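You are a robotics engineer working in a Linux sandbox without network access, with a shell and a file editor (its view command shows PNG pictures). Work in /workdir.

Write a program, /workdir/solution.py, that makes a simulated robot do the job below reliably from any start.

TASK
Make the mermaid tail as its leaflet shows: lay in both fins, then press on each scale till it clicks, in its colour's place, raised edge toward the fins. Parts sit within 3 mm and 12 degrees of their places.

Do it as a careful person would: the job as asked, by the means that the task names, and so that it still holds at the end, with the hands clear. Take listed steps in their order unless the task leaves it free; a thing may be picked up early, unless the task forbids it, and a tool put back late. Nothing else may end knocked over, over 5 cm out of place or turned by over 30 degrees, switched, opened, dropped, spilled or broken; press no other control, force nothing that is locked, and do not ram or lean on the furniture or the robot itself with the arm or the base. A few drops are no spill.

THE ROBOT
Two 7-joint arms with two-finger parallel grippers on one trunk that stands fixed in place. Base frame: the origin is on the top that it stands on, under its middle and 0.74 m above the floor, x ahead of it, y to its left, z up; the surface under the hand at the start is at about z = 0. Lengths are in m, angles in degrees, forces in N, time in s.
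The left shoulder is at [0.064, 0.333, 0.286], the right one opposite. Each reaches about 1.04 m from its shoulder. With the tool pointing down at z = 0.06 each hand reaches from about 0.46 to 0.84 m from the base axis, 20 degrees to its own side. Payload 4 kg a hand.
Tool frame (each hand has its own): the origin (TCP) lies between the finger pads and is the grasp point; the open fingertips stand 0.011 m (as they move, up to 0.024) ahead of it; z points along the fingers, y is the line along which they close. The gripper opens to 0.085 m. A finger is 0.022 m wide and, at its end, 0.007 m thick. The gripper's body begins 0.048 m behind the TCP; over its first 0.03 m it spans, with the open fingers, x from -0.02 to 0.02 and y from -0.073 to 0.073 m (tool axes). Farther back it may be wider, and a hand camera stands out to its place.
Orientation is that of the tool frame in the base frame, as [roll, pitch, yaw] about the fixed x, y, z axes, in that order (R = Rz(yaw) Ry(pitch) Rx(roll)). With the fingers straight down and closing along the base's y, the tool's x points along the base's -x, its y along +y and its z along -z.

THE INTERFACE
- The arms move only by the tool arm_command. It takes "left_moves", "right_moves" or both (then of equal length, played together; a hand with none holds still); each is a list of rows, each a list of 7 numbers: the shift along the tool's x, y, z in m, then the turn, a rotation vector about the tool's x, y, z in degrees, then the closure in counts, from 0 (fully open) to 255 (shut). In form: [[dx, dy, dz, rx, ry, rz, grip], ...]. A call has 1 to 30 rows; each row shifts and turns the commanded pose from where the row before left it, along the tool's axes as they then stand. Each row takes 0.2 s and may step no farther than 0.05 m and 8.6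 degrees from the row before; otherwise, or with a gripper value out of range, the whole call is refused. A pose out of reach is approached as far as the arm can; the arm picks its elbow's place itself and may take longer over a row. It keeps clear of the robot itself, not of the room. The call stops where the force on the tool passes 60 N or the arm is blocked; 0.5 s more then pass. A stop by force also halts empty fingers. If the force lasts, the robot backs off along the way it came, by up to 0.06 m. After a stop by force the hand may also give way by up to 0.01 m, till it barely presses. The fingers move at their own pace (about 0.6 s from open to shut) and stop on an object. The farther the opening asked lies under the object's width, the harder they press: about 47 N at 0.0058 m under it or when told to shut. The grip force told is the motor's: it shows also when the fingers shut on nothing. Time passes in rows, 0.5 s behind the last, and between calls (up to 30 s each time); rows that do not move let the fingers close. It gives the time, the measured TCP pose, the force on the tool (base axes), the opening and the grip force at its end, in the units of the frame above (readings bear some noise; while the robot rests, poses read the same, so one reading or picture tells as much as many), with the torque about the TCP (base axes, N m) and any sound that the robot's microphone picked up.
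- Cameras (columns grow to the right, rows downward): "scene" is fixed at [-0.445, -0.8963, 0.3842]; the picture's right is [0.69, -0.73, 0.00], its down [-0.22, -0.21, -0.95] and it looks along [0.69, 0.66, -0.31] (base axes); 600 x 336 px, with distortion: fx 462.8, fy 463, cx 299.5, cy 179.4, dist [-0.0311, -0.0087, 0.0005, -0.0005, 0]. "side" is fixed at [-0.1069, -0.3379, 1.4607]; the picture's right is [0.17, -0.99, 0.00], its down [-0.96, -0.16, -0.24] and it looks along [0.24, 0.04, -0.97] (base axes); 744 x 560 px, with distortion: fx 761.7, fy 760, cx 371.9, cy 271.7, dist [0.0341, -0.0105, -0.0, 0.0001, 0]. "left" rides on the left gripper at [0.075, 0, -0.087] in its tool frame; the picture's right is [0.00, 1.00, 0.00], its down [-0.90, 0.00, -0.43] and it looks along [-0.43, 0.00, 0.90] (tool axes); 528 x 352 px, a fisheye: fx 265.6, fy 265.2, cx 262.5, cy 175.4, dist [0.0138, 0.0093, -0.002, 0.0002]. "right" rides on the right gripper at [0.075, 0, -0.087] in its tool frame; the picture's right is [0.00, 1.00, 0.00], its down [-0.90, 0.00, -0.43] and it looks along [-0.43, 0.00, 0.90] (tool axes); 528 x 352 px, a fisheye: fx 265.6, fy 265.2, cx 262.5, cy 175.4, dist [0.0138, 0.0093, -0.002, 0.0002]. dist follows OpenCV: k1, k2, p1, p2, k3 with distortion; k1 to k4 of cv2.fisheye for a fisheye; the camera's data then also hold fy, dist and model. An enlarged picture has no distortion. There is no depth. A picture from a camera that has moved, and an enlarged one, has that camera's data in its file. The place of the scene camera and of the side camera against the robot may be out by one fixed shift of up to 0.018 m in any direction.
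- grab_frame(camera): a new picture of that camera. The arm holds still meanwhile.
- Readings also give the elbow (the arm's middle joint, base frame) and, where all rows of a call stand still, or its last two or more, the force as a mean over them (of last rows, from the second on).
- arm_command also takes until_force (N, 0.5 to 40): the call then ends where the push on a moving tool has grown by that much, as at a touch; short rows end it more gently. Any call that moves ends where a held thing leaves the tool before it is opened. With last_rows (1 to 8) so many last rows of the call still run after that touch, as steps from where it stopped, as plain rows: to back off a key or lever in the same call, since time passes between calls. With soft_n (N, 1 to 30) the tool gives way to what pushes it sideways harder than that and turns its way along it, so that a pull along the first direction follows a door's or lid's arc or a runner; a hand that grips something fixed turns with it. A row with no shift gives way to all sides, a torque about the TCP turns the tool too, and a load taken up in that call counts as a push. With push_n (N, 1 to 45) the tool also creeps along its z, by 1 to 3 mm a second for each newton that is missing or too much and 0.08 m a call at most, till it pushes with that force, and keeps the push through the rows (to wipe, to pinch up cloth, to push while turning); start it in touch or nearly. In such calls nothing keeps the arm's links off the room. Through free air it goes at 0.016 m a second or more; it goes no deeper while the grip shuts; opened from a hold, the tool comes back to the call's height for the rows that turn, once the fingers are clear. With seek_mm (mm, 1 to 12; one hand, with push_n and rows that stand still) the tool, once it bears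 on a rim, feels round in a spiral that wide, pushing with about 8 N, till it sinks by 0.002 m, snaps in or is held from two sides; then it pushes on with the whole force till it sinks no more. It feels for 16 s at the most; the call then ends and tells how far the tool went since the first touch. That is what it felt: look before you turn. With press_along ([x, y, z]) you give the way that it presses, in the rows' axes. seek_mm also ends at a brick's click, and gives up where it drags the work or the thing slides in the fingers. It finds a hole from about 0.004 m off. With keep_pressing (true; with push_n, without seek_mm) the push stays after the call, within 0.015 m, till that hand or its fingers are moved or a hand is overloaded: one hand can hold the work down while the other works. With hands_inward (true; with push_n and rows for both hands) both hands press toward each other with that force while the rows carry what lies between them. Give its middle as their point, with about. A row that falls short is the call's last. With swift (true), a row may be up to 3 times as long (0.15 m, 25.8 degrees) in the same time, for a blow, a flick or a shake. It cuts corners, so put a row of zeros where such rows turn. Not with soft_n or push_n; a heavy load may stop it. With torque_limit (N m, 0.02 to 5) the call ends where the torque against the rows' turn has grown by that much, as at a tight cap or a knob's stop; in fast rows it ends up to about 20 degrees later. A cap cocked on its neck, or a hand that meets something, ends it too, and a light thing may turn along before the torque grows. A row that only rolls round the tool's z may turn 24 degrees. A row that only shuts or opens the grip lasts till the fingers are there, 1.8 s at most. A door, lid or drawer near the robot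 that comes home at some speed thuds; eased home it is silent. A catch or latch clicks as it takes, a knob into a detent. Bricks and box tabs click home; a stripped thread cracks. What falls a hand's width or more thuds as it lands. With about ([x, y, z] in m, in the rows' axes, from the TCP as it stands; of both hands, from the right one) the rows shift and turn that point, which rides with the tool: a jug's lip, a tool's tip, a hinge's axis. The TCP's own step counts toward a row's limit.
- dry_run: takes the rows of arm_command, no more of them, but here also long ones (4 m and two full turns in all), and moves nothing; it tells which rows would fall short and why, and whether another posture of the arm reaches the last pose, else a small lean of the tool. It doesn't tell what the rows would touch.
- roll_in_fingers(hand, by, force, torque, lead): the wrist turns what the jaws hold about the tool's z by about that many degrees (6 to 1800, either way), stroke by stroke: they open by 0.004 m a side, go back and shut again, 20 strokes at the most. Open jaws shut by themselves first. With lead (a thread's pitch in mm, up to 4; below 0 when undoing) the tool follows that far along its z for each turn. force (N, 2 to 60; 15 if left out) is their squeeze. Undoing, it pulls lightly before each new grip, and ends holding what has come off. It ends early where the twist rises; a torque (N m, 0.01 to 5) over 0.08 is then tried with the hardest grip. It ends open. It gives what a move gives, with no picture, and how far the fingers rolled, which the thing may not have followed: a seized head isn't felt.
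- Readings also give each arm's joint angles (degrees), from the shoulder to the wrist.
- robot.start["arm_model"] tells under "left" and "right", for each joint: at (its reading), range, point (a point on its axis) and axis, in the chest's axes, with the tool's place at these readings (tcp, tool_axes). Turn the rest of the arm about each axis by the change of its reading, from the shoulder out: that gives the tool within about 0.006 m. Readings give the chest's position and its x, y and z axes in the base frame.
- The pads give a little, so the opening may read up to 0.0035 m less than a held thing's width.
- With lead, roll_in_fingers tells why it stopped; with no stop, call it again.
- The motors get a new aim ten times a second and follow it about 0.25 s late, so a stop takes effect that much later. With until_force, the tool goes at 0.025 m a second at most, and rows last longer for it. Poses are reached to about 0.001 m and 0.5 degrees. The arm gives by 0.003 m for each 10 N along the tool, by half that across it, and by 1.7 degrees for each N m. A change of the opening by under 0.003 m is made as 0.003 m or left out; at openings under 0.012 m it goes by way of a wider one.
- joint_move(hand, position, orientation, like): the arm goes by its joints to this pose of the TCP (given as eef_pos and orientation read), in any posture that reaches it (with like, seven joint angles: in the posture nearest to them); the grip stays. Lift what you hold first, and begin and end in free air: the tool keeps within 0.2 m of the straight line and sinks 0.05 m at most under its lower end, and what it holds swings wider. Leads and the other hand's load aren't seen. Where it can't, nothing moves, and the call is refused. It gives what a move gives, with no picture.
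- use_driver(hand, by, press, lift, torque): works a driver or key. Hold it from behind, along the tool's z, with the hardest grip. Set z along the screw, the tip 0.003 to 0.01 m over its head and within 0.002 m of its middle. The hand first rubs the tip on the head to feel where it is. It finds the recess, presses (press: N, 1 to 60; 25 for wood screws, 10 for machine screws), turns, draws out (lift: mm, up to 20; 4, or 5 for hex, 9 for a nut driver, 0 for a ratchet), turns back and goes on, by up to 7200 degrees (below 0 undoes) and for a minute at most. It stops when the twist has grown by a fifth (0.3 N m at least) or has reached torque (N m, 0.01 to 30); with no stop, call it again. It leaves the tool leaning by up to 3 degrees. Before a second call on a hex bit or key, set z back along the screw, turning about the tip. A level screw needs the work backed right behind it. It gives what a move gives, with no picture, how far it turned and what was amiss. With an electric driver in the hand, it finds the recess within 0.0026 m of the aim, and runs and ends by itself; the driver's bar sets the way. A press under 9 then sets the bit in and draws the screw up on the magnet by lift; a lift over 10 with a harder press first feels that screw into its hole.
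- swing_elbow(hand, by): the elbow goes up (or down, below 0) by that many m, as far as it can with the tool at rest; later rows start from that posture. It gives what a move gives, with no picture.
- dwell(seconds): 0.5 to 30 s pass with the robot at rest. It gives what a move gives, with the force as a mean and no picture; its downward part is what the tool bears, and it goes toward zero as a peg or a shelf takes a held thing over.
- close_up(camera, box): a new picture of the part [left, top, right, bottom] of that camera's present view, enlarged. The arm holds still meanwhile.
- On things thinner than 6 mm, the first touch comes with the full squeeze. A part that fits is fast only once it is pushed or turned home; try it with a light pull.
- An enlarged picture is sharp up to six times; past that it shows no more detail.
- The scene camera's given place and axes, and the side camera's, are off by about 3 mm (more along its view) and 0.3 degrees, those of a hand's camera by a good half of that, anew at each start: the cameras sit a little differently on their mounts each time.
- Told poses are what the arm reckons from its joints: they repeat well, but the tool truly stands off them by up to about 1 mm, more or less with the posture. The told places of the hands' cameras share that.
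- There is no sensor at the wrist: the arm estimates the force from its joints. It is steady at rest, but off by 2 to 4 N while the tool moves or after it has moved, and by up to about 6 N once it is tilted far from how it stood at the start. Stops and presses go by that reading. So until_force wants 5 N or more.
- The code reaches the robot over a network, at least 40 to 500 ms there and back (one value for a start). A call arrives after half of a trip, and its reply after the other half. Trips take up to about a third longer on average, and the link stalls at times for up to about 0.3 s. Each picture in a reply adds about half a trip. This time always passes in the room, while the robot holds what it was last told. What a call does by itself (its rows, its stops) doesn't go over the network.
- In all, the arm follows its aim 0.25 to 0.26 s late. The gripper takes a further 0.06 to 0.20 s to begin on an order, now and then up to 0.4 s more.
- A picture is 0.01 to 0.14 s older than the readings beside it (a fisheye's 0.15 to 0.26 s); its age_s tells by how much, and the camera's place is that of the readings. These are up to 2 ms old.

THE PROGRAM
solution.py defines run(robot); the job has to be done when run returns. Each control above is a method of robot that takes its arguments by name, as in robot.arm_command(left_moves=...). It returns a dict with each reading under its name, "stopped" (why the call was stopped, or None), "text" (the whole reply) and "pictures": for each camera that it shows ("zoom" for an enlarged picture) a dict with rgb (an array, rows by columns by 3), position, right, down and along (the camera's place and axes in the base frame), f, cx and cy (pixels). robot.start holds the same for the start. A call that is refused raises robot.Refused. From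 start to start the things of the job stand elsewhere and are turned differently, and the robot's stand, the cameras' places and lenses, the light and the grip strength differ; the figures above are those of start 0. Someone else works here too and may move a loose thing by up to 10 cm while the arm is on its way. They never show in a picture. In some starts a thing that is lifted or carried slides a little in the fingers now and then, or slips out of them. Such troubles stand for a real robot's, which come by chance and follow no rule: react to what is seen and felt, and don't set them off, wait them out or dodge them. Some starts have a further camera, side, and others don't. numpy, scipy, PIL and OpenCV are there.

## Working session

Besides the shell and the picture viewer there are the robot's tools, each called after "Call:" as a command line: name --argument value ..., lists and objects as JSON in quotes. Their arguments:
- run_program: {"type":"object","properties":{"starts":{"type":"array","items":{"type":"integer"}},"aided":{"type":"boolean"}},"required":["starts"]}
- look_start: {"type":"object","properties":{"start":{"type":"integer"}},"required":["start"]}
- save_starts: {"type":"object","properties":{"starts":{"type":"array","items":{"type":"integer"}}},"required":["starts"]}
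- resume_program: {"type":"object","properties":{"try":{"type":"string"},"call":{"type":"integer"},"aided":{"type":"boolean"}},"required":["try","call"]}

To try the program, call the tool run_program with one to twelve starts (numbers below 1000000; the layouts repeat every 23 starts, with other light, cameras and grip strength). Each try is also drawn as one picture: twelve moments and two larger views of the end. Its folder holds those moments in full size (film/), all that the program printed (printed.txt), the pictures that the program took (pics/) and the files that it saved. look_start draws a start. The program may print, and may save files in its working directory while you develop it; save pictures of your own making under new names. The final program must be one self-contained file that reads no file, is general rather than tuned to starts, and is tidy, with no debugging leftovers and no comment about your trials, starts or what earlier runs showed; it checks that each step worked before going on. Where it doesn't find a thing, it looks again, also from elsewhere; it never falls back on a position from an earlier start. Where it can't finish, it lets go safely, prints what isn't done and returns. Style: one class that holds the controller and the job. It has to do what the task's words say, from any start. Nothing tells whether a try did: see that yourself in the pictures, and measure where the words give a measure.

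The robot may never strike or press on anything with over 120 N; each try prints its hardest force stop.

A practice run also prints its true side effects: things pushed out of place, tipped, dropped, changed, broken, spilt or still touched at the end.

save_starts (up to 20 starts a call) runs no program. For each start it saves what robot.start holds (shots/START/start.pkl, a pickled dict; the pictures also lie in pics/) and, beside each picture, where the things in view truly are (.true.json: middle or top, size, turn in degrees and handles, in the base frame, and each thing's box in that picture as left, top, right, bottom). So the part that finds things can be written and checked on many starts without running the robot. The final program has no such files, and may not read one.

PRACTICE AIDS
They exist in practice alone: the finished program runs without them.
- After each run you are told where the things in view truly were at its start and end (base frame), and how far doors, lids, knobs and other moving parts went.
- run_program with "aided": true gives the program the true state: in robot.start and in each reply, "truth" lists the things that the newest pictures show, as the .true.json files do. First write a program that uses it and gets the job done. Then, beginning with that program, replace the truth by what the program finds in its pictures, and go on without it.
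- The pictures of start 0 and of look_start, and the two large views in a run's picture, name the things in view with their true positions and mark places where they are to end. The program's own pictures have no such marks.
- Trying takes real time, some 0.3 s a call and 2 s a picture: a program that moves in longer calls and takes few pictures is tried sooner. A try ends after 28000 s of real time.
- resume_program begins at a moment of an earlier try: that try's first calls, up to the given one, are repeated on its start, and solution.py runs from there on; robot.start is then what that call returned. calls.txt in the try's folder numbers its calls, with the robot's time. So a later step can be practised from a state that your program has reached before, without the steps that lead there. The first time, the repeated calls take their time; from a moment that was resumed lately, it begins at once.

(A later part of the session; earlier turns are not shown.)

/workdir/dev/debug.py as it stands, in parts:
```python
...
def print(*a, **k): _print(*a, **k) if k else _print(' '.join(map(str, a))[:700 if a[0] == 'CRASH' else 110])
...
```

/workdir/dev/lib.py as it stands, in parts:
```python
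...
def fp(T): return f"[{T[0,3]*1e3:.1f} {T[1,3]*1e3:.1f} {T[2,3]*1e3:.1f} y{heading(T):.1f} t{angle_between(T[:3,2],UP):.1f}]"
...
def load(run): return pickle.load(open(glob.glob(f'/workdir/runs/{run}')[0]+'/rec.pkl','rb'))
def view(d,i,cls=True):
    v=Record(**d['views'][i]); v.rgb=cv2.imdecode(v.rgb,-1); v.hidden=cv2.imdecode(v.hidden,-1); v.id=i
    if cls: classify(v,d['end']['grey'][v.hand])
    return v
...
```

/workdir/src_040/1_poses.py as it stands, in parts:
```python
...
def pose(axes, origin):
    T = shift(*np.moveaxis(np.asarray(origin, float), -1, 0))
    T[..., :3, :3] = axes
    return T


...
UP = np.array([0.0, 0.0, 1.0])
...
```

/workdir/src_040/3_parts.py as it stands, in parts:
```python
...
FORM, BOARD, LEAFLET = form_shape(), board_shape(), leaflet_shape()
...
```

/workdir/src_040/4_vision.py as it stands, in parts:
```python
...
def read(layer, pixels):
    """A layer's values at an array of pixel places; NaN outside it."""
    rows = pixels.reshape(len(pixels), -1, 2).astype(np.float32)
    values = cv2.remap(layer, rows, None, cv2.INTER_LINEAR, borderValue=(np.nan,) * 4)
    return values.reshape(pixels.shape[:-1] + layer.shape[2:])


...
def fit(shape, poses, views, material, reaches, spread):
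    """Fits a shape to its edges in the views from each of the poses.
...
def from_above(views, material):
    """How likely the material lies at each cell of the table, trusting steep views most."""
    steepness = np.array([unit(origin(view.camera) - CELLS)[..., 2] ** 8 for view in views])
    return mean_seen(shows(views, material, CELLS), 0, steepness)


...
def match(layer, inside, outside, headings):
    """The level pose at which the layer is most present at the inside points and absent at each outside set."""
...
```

View /workdir/dev/m.png

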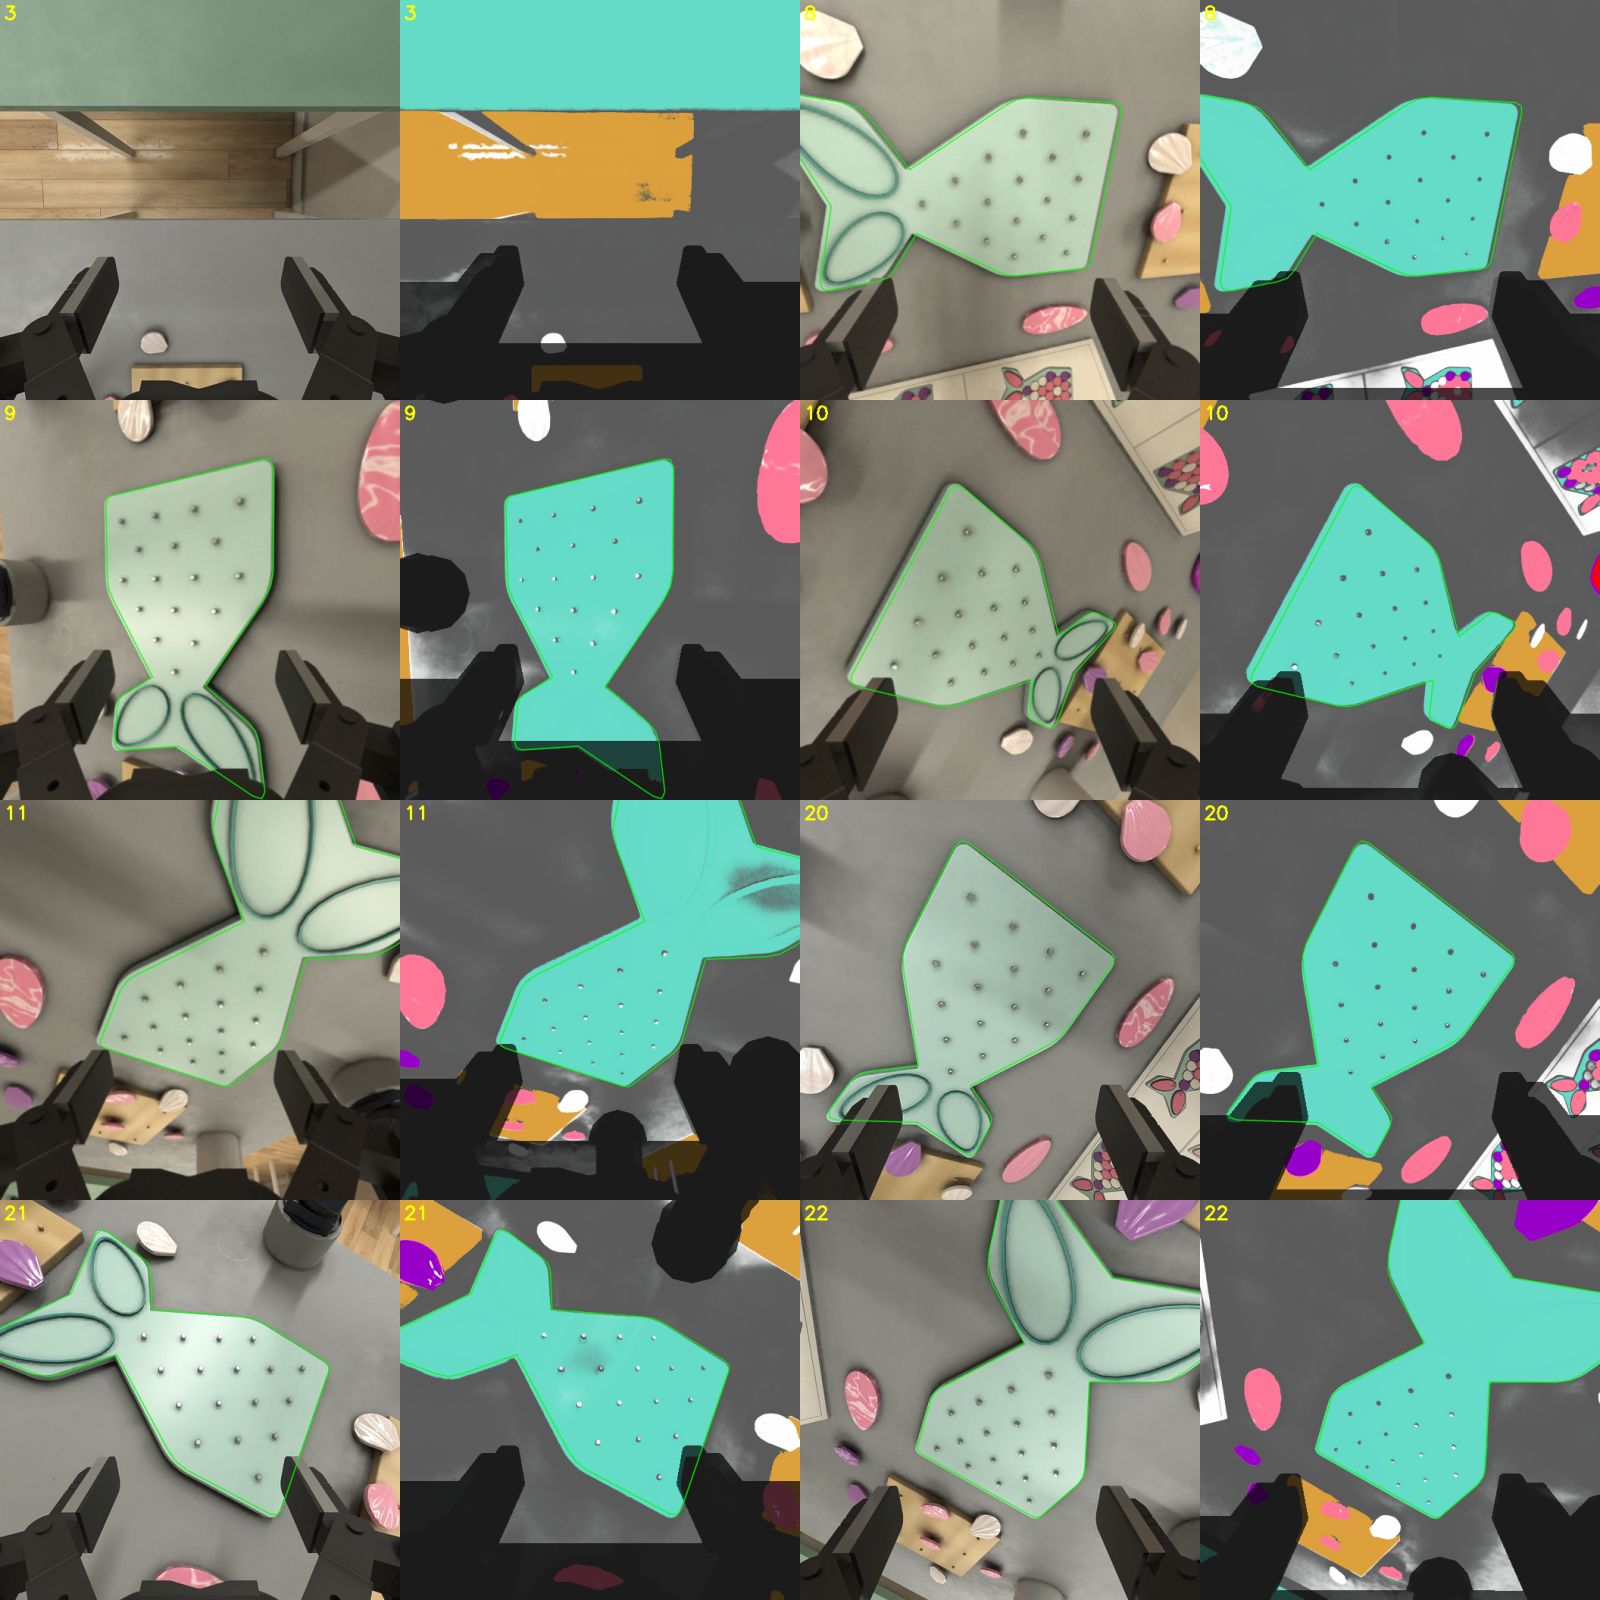

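```bash
cd /workdir; cat > dev/d1.py <<'E'
exec(open('/workdir/dev/lib.py').read())
d=load('040_start4616')
for ids in ([10,11],[8,9],[8,9,10,11],[8],[22,23],[30,31]):
    vs=[view(d,i) for i in ids]
    teal=from_above(vs,'teal')
    outward = np.cross(FORM.tangents, UP)
    found = match(teal, FORM.face[::3], [FORM.rim + outward * 0.012], range(0,360,4))
    r=fit(FORM, found.pose[None], vs, 'teal', [0.014, 0.008, 0.005, 0.004],[0.02, 0.02, 1e-5, 1e-5, 1e-5, 0.1])
    print(ids,fp(found.pose),round(found.score,2),fp(r.poses[0]),r.support)
E
python3 dev/d1.py; grep -n "def from_above" -A22 src/4_vision.py;  grep -n "def match" -A22 src/4_vision.py
```

```text
[10, 11] [284.0 -40.0 0.0 y-92.0 t0.0] 0.95 [283.0 -43.5 -0.0 y-90.3 t0.0] [0.73]
[8, 9] [280.0 -48.0 0.0 y-92.0 t0.0] 0.96 [282.2 -49.8 0.0 y-90.2 t0.0] [0.89]
[8, 9, 10, 11] [280.0 -48.0 0.0 y-92.0 t0.0] 0.95 [282.5 -46.8 -0.0 y-90.2 t0.0] [0.77]
[8] [284.0 -48.0 0.0 y-92.0 t0.0] 0.96 [282.8 -50.4 -0.0 y-90.0 t0.0] [1.]
[22, 23] [280.0 -48.0 0.0 y-92.0 t0.0] 0.96 [281.9 -45.9 0.0 y-90.1 t0.0] [0.85]
[30, 31] [284.0 -48.0 0.0 y-92.0 t0.0] 0.97 [283.6 -45.8 0.0 y-90.1 t0.0] [0.86]
248:def from_above(views, material):
249-    """How likely the material lies at each cell of the table, trusting steep views most."""
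250-    steepness = np.array([unit(origin(view.camera) - CELLS)[..., 2] ** 8 for view in views])
251-    return mean_seen(shows(views, material, CELLS), 0, steepness)
252-
253-
254-def table_grey(sightings):
255-    """The tone in which a camera shows the table: the commonest hue around the points that its views aim at."""
256-    seen = np.concatenate([read(np.where(view.hidden[..., None], np.float32(np.nan), tones(cv2.blur(view.rgb, (3, 3)))),
257-                                project(view, CELLS))[apart(CELLS, point) < 0.25] for view, point in sightings])
258-    seen = seen[np.isfinite(seen[:, 2])]
259-    grey = np.median(seen, 0)
260-    for within in (0.13, 0.08, 0.05):
261-        grey = np.median(seen[length(seen[:, :2] - grey[:2]) < within], 0)
262-    return grey
263-
264-
265-def table_top(views):
266-    """Which cells lie on the table: those within the outline of the largest grey area."""
267-    grey = ndimage.binary_opening(from_above(views, "table") - from_above(views, "pale") > 0.5, np.ones((5, 5)))
268-    areas, _ = ndimage.label(grey)
269-    largest = areas == np.bincount(areas[grey], minlength=1).argmax()
270-    outline = cv2.convexHull(cv2.findNonZero(largest.astype(np.uint8)))
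274:def match(layer, inside, outside, headings):
275-    """The level pose at which the layer is most present at the inside points and absent at each outside set."""
276-    middle = int(max(length(points[:, :2]).max() for points in outside) / CELL) + 2
277-    best = Record(score=-np.inf)
278-    for angle in headings:
279-        kernel = np.zeros((2 * middle + 1,) * 2, np.float32)
280-        for points, weight in [(inside, 1)] + [(points, -1 / len(outside)) for points in outside]:
281-            np.add.at(kernel, tuple(np.round(place(turn("z", angle), points)[:, :2] / CELL).astype(int).T + middle),
282-                      weight / len(points))
283-        scores = cv2.filter2D(layer.astype(np.float32), -1, kernel, borderType=cv2.BORDER_CONSTANT)
284-        if scores.max() > best.score:
285-            best = Record(score=scores.max(), pose=shift(*CELLS.reshape(-1, 3)[scores.argmax(), :2]) @ turn("z", angle))
286-    return best
287-
288-
289-def locate(shape, material, views, layer, headings):
290-    """The pose of a large flat thing that lies on the table, or None."""
291-    outward = np.cross(shape.tangents, UP)
292-    found = match(layer, shape.face[::3], [shape.rim + outward * 0.012], headings)
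293-    if found.score > 0.45:
294-        result = fit(shape, found.pose[None], views, material, [0.014, 0.008, 0.005, 0.004],
295-                     [0.02, 0.02, 1e-5, 1e-5, 1e-5, 0.1])
296-        if result.support[0] > 0.5:
```

```bash
cd /workdir; grep -E '== plan|pick F|hold |lower|lies|REFIND|SEARCH|press' runs/040_start2084/log.txt | cut -c1-170 | awk '/== plan/{n++} n>=17' | head -190
```

```text
 1065  == plan 16 call 606 pink scale 2 of row 4 right pink[421.4 132.7 0.0 y-26.4 t0.0]0.96 cost 210 direct True closing 0 lean 0 slant 14 0.4s
 1091  hold 140 True [ 0.4 -0.2  0. ] [0.1 0.  0. ]
 1098  lower 1.2 err [0.3 0.1] F [ 0.2 -1.4  3.6]
 1106  lies [-0.7  0.5  0. ] [ 0.  -0.   0.5]
 1122  press True 27 N
 1122  == plan 17 call 640 pink scale 3 of row 4 right pink[460.3 -222.4 0.0 y159.4 t0.0]0.93 cost 215 direct True closing 0 lean 0 slant 14 0.6s
 1154  hold 146 True [ 0.4 -0.4  0. ] [ 0.5  2.  -0.5]
 1162  lower 1.5 err [-0.3  0.2] F [-0.1 -4.4  4.5]
 1171  lies [-0.3 -0.2  0. ] [ 0.  -0.   1.4]
 1187  press True 33 N
 1188  == plan 18 call 675 purple scale 4 of row 4 left purple[188.2 -136.7 0.7 y62.8 t12.8]0.97 cost 184 direct True closing 0 lean 8 slant 21 0.5s
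 1221  hold 152 True [-0.2 -2.9 -3.6] [-1.   0.3  1.1]
 1228  lower -0.9 err [-0.5  0.2] F [ 0.4 -0.3  1.1]
 1236  lies [-1.1  0.9  0. ] [ 0.  -0.  -0.5]
 1251  press True 44 N
 1251  == plan 19 call 711 pink scale 1 of row 5 left pink[278.3 -312.3 12.0 y-32.7 t0.0]0.99 cost 261 direct True closing 0 lean 26 slant 29 0.3s
 1284  hold 158 True [-0.4  2.5  0. ] [0.7 0.  0. ]
 1290  lower 7.5 err [0.  0.2] F [1.  0.1 1.6]
 1294  lower 7.4 err [0.3 0.2] F [1.2 0.9 1.7]
 1298  lower 7.4 err [-0.5 -0.3] F [ 1.1  0.6 -0.8]
 1301  lower 7.3 err [ 0.3 -0.1] F [ 0.8 -1.1  1.2]
 1305  lower 7.5 err [-0.3  0.4] F [2.1 1.  1.6]
 1309  lower 7.2 err [ 0.4 -0.4] F [ 2.3 -1.1  0.8]
 1312  lower 7.3 err [-0.2 -0.3] F [ 2.  -1.5  1.6]
 1316  lower 7.3 err [-0.4 -0.1] F [-0.9 -0.4  1.7]
 1319  lower 7.5 err [ 0.1 -0.3] F [-0.6  0.   1.2]
 1322  REFIND
 1337  hold 161 True [ 0.3 -0.1 -0. ] [ 0.1  1.4 -1.2]
 1343  lower 7.4 err [-0.   0.2] F [ 1.3 -0.7  2.1]
 1346  lower 7.4 err [-0.   0.2] F [1.4 1.2 1.5]
 1349  lower 7.5 err [0.4 0.4] F [2.4 0.8 3.3]
 1351  lower 7.4 err [-0.5 -0.7] F [ 1.4 -0.2  1.2]
 1354  lower 7.7 err [-0.1  0.6] F [ 0.7 -0.7  1.6]
 1358  lower 7.3 err [-0.1 -0.3] F [1.  0.1 2.6]
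 1361  lower 7.6 err [-0.2 -0.4] F [ 0.7 -1.8  2.1]
 1365  lower 7.4 err [-0.7  0.1] F [1.6 0.  1. ]
 1368  lower 7.4 err [ 0.5 -0.1] F [ 0.3 -0.5  0.9]
 1370  REFIND
 1384  hold 164 True [-0.1 -0.1  0. ] [ 0.2 -0.  -0. ]
 1390  lower 7.2 err [0.3 0.3] F [1.3 0.3 2.1]
 1393  lower 7.2 err [-0.7  0.1] F [ 1.3 -0.6  2.1]
 1396  lower 7.2 err [0.5 0.3] F [ 0.3 -0.1  0.5]
 1400  lower 7.2 err [-0.4  0.1] F [ 2.1 -0.5  0.5]
 1403  lower 7.2 err [-0.4 -0.1] F [ 1.1 -1.2  2. ]
 1407  lower 7.2 err [0.4 0.3] F [0.4 0.3 1. ]
 1410  lower 7.3 err [-0.3 -0.1] F [ 1.4 -1.2  3.7]
 1414  lower 7.2 err [-0.5 -0.3] F [0.8 0.3 2.1]
 1417  lower 7.2 err [0.8 0.4] F [ 1.8 -0.2  1.8]
 1427  hold 165 True [ 0.  0. -0.] [ 0.8 -0.  -0. ]
 1434  lower 0.0 err [ 0.8 -0.1] F [ 1.  -0.9  3.2]
 1443  lies [ 0.4 -1.9  0. ] [-0.  -0.   1.9]
 1443  == plan 20 call 818 pink scale 1 of row 5 right pink[479.4 -161.9 0.0 y-28.1 t0.0]1.00 cost 231 direct True closing 0 lean 0 slant 14 0.3s
 1474  hold 171 True [ 0.3 -0.3 -0. ] [0.3 0.  0. ]
 1480  lower 1.2 err [0.2 0.1] F [-0.2 -2.3  4.9]
 1491  lies [-0.5  0.1 -0. ] [ 0.  -0.  -0.2]
 1508  press True 24 N
 1508  == plan 21 call 855 white scale 2 of row 5 right white[486.0 304.0 0.0 y174.6 t0.0]0.85 cost 515 direct True closing 180 lean 26 slant 29 0.5s
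 1527  hold 177 True [-0.1 -0.3 -0. ] [-0.1 -0.   0. ]
 1534  lower 1.2 err [0.3 0.1] F [-0.3 -2.2  4.8]
 1544  lies [-0.2  0.3 -0. ] [0.  0.  0.6]
 1558  press True 23 N
 1559  == plan 22 call 889 pink scale 3 of row 5 left pink[464.0 486.8 0.0 y-126.0 t0.0]0.94 cost 267 direct True closing 0 lean 0 slant 14 0.5s
 1593  hold 183 True [0.2 1.2 0. ] [ 0.5 -0.  -0. ]
 1602  lower 1.6 err [0.7 0.1] F [ 2.7 -0.4  3. ]
 1611  lies [-1.  -0.4  0. ] [ 0.   0.  -0.4]
 1629  press True 16 N
 1630  == plan 23 call 922 purple scale 1 of row 6 right purple[357.2 309.1 2.7 y-159.1 t17.2]0.95 cost 521 direct False closing 90 lean 0 slant 7 0.7s
 1653  hold 188 True [ 0.1  0.2 -0.1] [ 0.8  0.3 -0.2]
 1659  lower -0.3 err [0.4 0.1] F [ 0.9 -2.3  2.9]
 1669  lies [-0.   0.5 -0. ] [ 0.  -0.  -0.3]
 1669  == plan 24 call 946 purple scale 1 of row 6 right purple[440.2 240.4 0.0 y-30.3 t0.0]1.00 cost 204 direct True closing 0 lean 0 slant 14 0.1s
 1693  hold 194 True [ 0.3 -0.1  0. ] [1.4 0.  0. ]
 1700  lower 1.5 err [-0.2 -0.2] F [-0.9 -2.7  4.4]
 1712  lies [-0.  -0.2  0. ] [ 0.  -0.   0.5]
 1725  press True 14 N
 1725  == plan 25 call 982 pink scale 2 of row 6 left pink[246.9 585.0 0.0 y-29.5 t0.0]0.92 cost 305 direct True closing 0 lean 26 slant 29 0.3s
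 1757  hold 200 True [-0.1  0.4 -0. ] [-0.2  1.5 -0.7]
 1765  lower 1.4 err [ 1.1 -0.3] F [ 1.9 -1.3  2.1]
 1774  lies [-0.4  0.8  0. ] [ 0.  -0.   0.8]
 1792  press True 20 N
 1798  == plan 26 call 1016 pink scale 3 of row 6 left pink[132.9 -242.6 0.0 y-141.3 t0.0]0.98 cost 458 direct False closing 90 lean 0 slant 14 6.7s
 1852  hold 205 True [-0.5 -0.2  0.1] [-0.6  0.8 -0.6]
 1859  lower -0.7 err [-0.   0.4] F [ 1.5 -0.3  2.2]
 1871  lies [1.  0.4 0. ] [-0.  -0.  -0.5]
 1877  == plan 27 call 1044 pink scale 3 of row 6 left pink[281.0 -400.1 0.0 y-30.5 t0.0]0.99 cost 432 direct False closing 90 lean 0 slant 14 6.0s
 1924  hold 210 True [-1.9 -0.3 -0. ] [0.8 0.8 0.3]
 1931  lower -0.6 err [-0.1  0.4] F [ 1.7 -0.4  4.5]
 1944  lies [ 1.1 -0.5  0. ] [-0.  -0.   0.1]
 1956  == plan 28 call 1069 pink scale 3 of row 6 left pink[339.5 -401.1 0.0 y-89.9 t0.0]0.94 cost 441 direct False closing 90 lean 0 slant 14 12.7s
 2008  hold 215 True [ 0.5 -0.1 -3.3] [ 0.3  0.7 -0.1]
 2014  lower -2.0 err [-0.2  0. ] F [ 0.9 -0.6  0.4]
 2022  lies [-1.2  0.1  0. ] [ 0.  -0.  -0.6]
 2034  == plan 29 call 1093 pink scale 3 of row 6 left pink[478.8 -279.9 0.0 y-0.6 t0.0]0.98 cost 433 direct False closing 90 lean 0 slant 14 11.7s
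 2060  hold 220 True [-2.3 -0.3 -0.1] [0.5 0.4 0. ]
 2066  lower -0.3 err [0.6 0.7] F [ 1.6 -0.7  2.8]
 2074  lies [2.6 0.7 0. ] [-0. -0.  0.]
 2085  == plan 30 call 1116 pink scale 3 of row 6 left pink[481.9 -218.1 0.0 y30.0 t0.0]1.00 cost 431 direct False closing 90 lean 0 slant 14 10.7s
 2112  hold 225 True [-1.9 -0.1 -0. ] [-0.2  1.   1.2]
 2119  lower -0.0 err [0.2 0.6] F [-0.2 -2.2  4.5]
 2126  lies [2.2 0.2 0. ] [ 0. -0. -1.]
 2142  == plan 31 call 1139 pink scale 3 of row 6 left pink[459.8 -77.8 0.0 y89.0 t0.0]1.00 cost 430 direct False closing 90 lean 0 slant 14 15.5s
 2169  hold 230 True [-1.9 -0.3  0. ] [ 0.3 -0.4 -0.5]
 2175  lower 0.0 err [0.3 0.6] F [-0.1 -0.2  4.8]
 2182  lies [ 1.5 -0.   0. ] [-0.  -0.   0.1]
 2200  == plan 32 call 1162 pink scale 3 of row 6 left pink[440.0 101.5 0.0 y90.1 t0.0]1.00 cost 431 direct False closing 90 lean 0 slant 14 17.2s
 2227  hold 235 True [-0.9 -0.1 -0.1] [-0.4  0.1  0.3]
 2233  lower -0.2 err [0.4 1.1] F [0.3 1.6 4.2]
 2239  lies [ 0.9 -0.3  0. ] [ 0.  -0.  -0.1]
 2256  == plan 33 call 1185 pink scale 3 of row 6 left pink[440.3 160.9 0.0 y89.9 t0.0]1.00 cost 431 direct False closing 90 lean 0 slant 14 16.7s
 2286  hold 240 True [-1.1 -0.3 -0.1] [ 0.5  0.1 -0.1]
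 2291  lower -0.3 err [-0.4 -0.1] F [ 0.8 -2.8  3.9]
 2297  lies [ 0.2 -0.6  0. ] [-0.  -0.  -0.3]
 2316  == plan 34 call 1208 pink scale 3 of row 6 left pink[379.4 60.1 0.0 y-120.3 t0.0]0.99 cost 432 direct False closing 90 lean 0 slant 14 18.3s
 2348  hold 245 True [-0.2 -0.2  0. ] [-1.1 -0.1 -0.2]
 2352  lower 0.1 err [0.3 0.4] F [-1.  -0.5  3.2]
 2358  lies [ 0.7 -0.2  0. ] [-0.  -0.   0.2]
 2370  == plan 35 call 1231 pink scale 3 of row 6 left pink[520.5 300.5 0.0 y60.2 t0.0]1.00 cost 431 direct False closing 90 lean 0 slant 14 12.1s
 2390  hold 250 True [-0.4  0.   0. ] [-0.2 -0.4  0.1]
 2395  lower 0.1 err [0. 0.] F [-0.3 -2.   3.5]
 2402  lies [0.  0.3 0. ] [-0.  -0.   0.4]
 2412  == plan 36 call 1254 pink scale 3 of row 6 left pink[519.7 360.0 0.0 y90.4 t0.0]0.99 cost 630 direct False closing 0 lean 0 slant 14 10.1s
 2439  hold 255 True [0.2 1.  0.1] [ 0.3  0.  -0. ]
 2445  lower 0.2 err [0.1 0.4] F [ 1.1 -0.7  5.2]
 2452  lies [-0.2 -1.1  0. ] [ 0.  -0.   0.4]
 2461  == plan 37 call 1278 pink scale 3 of row 6 left pink[521.0 420.4 0.0 y120.4 t0.0]0.99 cost 432 direct False closing 90 lean 0 slant 14 8.7s
 2485  hold 260 True [-0.1 -0.2  0.1] [-0.8  0.2  0.1]
 2492  lower -0.0 err [-0.3  0.8] F [-0.1 -0.1  3. ]
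 2500  lies [ 1.4 -0.2  0. ] [ 0.  -0.  -0.1]
 2509  == plan 38 call 1302 pink scale 3 of row 6 left pink[499.5 481.3 0.0 y119.9 t0.0]1.00 cost 431 direct False closing 90 lean 0 slant 14 9.1s
 2528  hold 265 True [-0.9 -0.   0. ] [-0.6 -0.   0.3]
 2533  lower 0.2 err [0.  0.7] F [ 0.9 -2.1  3.6]
 2540  lies [ 0.5 -0.3 -0. ] [ 0.  -0.   0.2]
 2550  == plan 39 call 1325 pink scale 3 of row 6 left pink[279.7 600.5 0.0 y150.2 t0.0]0.99 cost 432 direct False closing 90 lean 0 slant 14 9.1s
 2574  hold 270 True [-0. -0.  0.] [-1.   0.5 -0.3]
 2581  lower 0.1 err [0.  0.3] F [ 0.3 -2.3  4.1]
 2589  lies [ 0.2  0.  -0. ] [-0.  -0.   0.2]
 2597  == plan 40 call 1348 pink scale 3 of row 6 left pink[219.8 600.0 0.0 y-179.8 t0.0]0.99 cost 431 direct False closing 90 lean 0 slant 14 8.2s
 2625  hold 275 True [ 0.2 -0.2 -0. ] [ 0.1 -0.3 -0.1]
 2632  lower -0.3 err [0.5 0.3] F [-1.2 -0.3  4.5]
 2640  lies [0.1 0.4 0. ] [ 0.  -0.  -0.1]
 2649  == plan 41 call 1371 pink scale 3 of row 6 left pink[220.4 600.1 0.0 y-60.1 t0.0]1.00 cost 431 direct False closing 90 lean 0 slant 14 8.9s
 2667  hold 280 True [-0.5 -0.2  0. ] [0.  0.1 0. ]
 2672  lower -0.5 err [ 0.6 -0.3] F [ 0.1 -2.1  3.9]
 2679  lies [ 0.5 -0.4 -0. ] [ 0.  -0.  -0.5]
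 2689  == plan 42 call 1394 pink scale 3 of row 6 left pink[280.2 599.4 0.0 y-30.5 t0.0]1.00 cost 431 direct False closing 90 lean 0 slant 14 10.2s
 2714  hold 285 True [-0.  -0.3 -0. ] [-0.5  0.1  0.5]
 2721  lower -0.5 err [0.7 0.2] F [1.  0.1 3.1]
 2729  lies [0.  0.1 0. ] [ 0. -0.  0.]
 2739  == plan 43 call 1417 pink scale 3 of row 6 left pink[500.1 480.0 0.0 y-60.0 t0.0]1.00 cost 431 direct False closing 90 lean 0 slant 14 10.1s
 2762  hold 290 True [ 0.  -0.3  0. ] [-1.2  0.6  0. ]
 2767  lower -0.3 err [-0.1  1. ] F [ 0.2 -2.2  3.9]
 2774  lies [-0.4  0.1  0. ] [ 0.  -0.   0.4]
 2782  == plan 44 call 1440 pink scale 3 of row 6 left pink[519.9 420.4 0.0 y-59.6 t0.0]0.99 cost 432 direct False closing 90 lean 0 slant 14 8.8s
 2806  hold 295 True [-0.2 -0.3  0.1] [ 0.2  0.1 -0.2]
 2813  lower 0.0 err [ 0.3 -0.5] F [ 0.8 -1.4  4.6]
 2821  lies [ 1.  -0.1  0. ] [-0. -0.  0.]
 2830  == plan 45 call 1463 pink scale 3 of row 6 left pink[519.9 359.0 0.0 y-90.0 t0.0]0.99 cost 630 direct False closing 0 lean 0 slant 14 9.6s
 2863  pick FAILED 0.0595
 2868  == plan 46 call 1482 pink scale 3 of row 6 right pink[521.7 354.2 5.9 y-99.6 t38.3]1.00 cost 757 direct False closing 180 lean 16 slant 21 4.5s
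 2912  hold 304 True [ 0.1 -0.3 -0. ] [-0.1  0.  -0. ]
 2918  lower 1.9 err [0.4 1. ] F [-0.2 -3.1  4.4]
 2925  lies [0.3 1.8 0. ] [-0.  -0.   0.3]
 2941  == plan 47 call 1509 pink scale 3 of row 6 right pink[438.2 240.3 0.0 y90.3 t0.0]0.99 cost 432 direct False closing 90 lean 0 slant 14 16.1s
 2983  hold 309 True [-0.2  0.1  0. ] [-0.6 -0.1  0.2]
 2990  lower 0.1 err [0.4 0.3] F [-0.4 -1.2  4.2]
 3000  lies [0.2 0.1 0. ] [ 0.  -0.   0.5]
 3009  == plan 48 call 1535 pink scale 3 of row 6 right pink[480.2 200.0 0.0 y-29.5 t0.0]0.98 cost 433 direct False closing 90 lean 0 slant 14 9.5s
 3041  hold 314 True [ 0.1  0.2 -0.1] [-0.2  0.7  0.3]
 3047  lower 0.1 err [-0.1  0.5] F [-1.4 -1.9  4.4]
 3054  lies [-0.4 -0.4 -0. ] [-0.  -0.   0.3]
 3066  == plan 49 call 1559 pink scale 3 of row 6 right pink[440.4 160.4 0.0 y-179.7 t0.0]0.98 cost 433 direct False closing 90 lean 0 slant 14 11.4s
 3089  hold 319 True [ 0.   0.1 -0. ] [ 0.1 -0.2 -0.1]
 3093  lower -0.1 err [ 0.6 -0. ] F [-0.3 -0.2  1.1]
 3099  lies [-0.7  0.5 -0. ] [ 0.  -0.  -0.6]
 3115  == plan 50 call 1582 pink scale 3 of row 6 right pink[440.5 100.7 0.0 y-90.6 t0.0]0.99 cost 432 direct False closing 90 lean 0 slant 14 16.2s
 3141  hold 324 True [ 0.5  0.1 -0.1] [ 0.  -0.   0.5]
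 3148  lower -0.2 err [-0.  -0.1] F [-0.8 -1.4  1.8]
 3155  lies [-0.8  0.3  0. ] [ 0.  -0.  -1.1]
```

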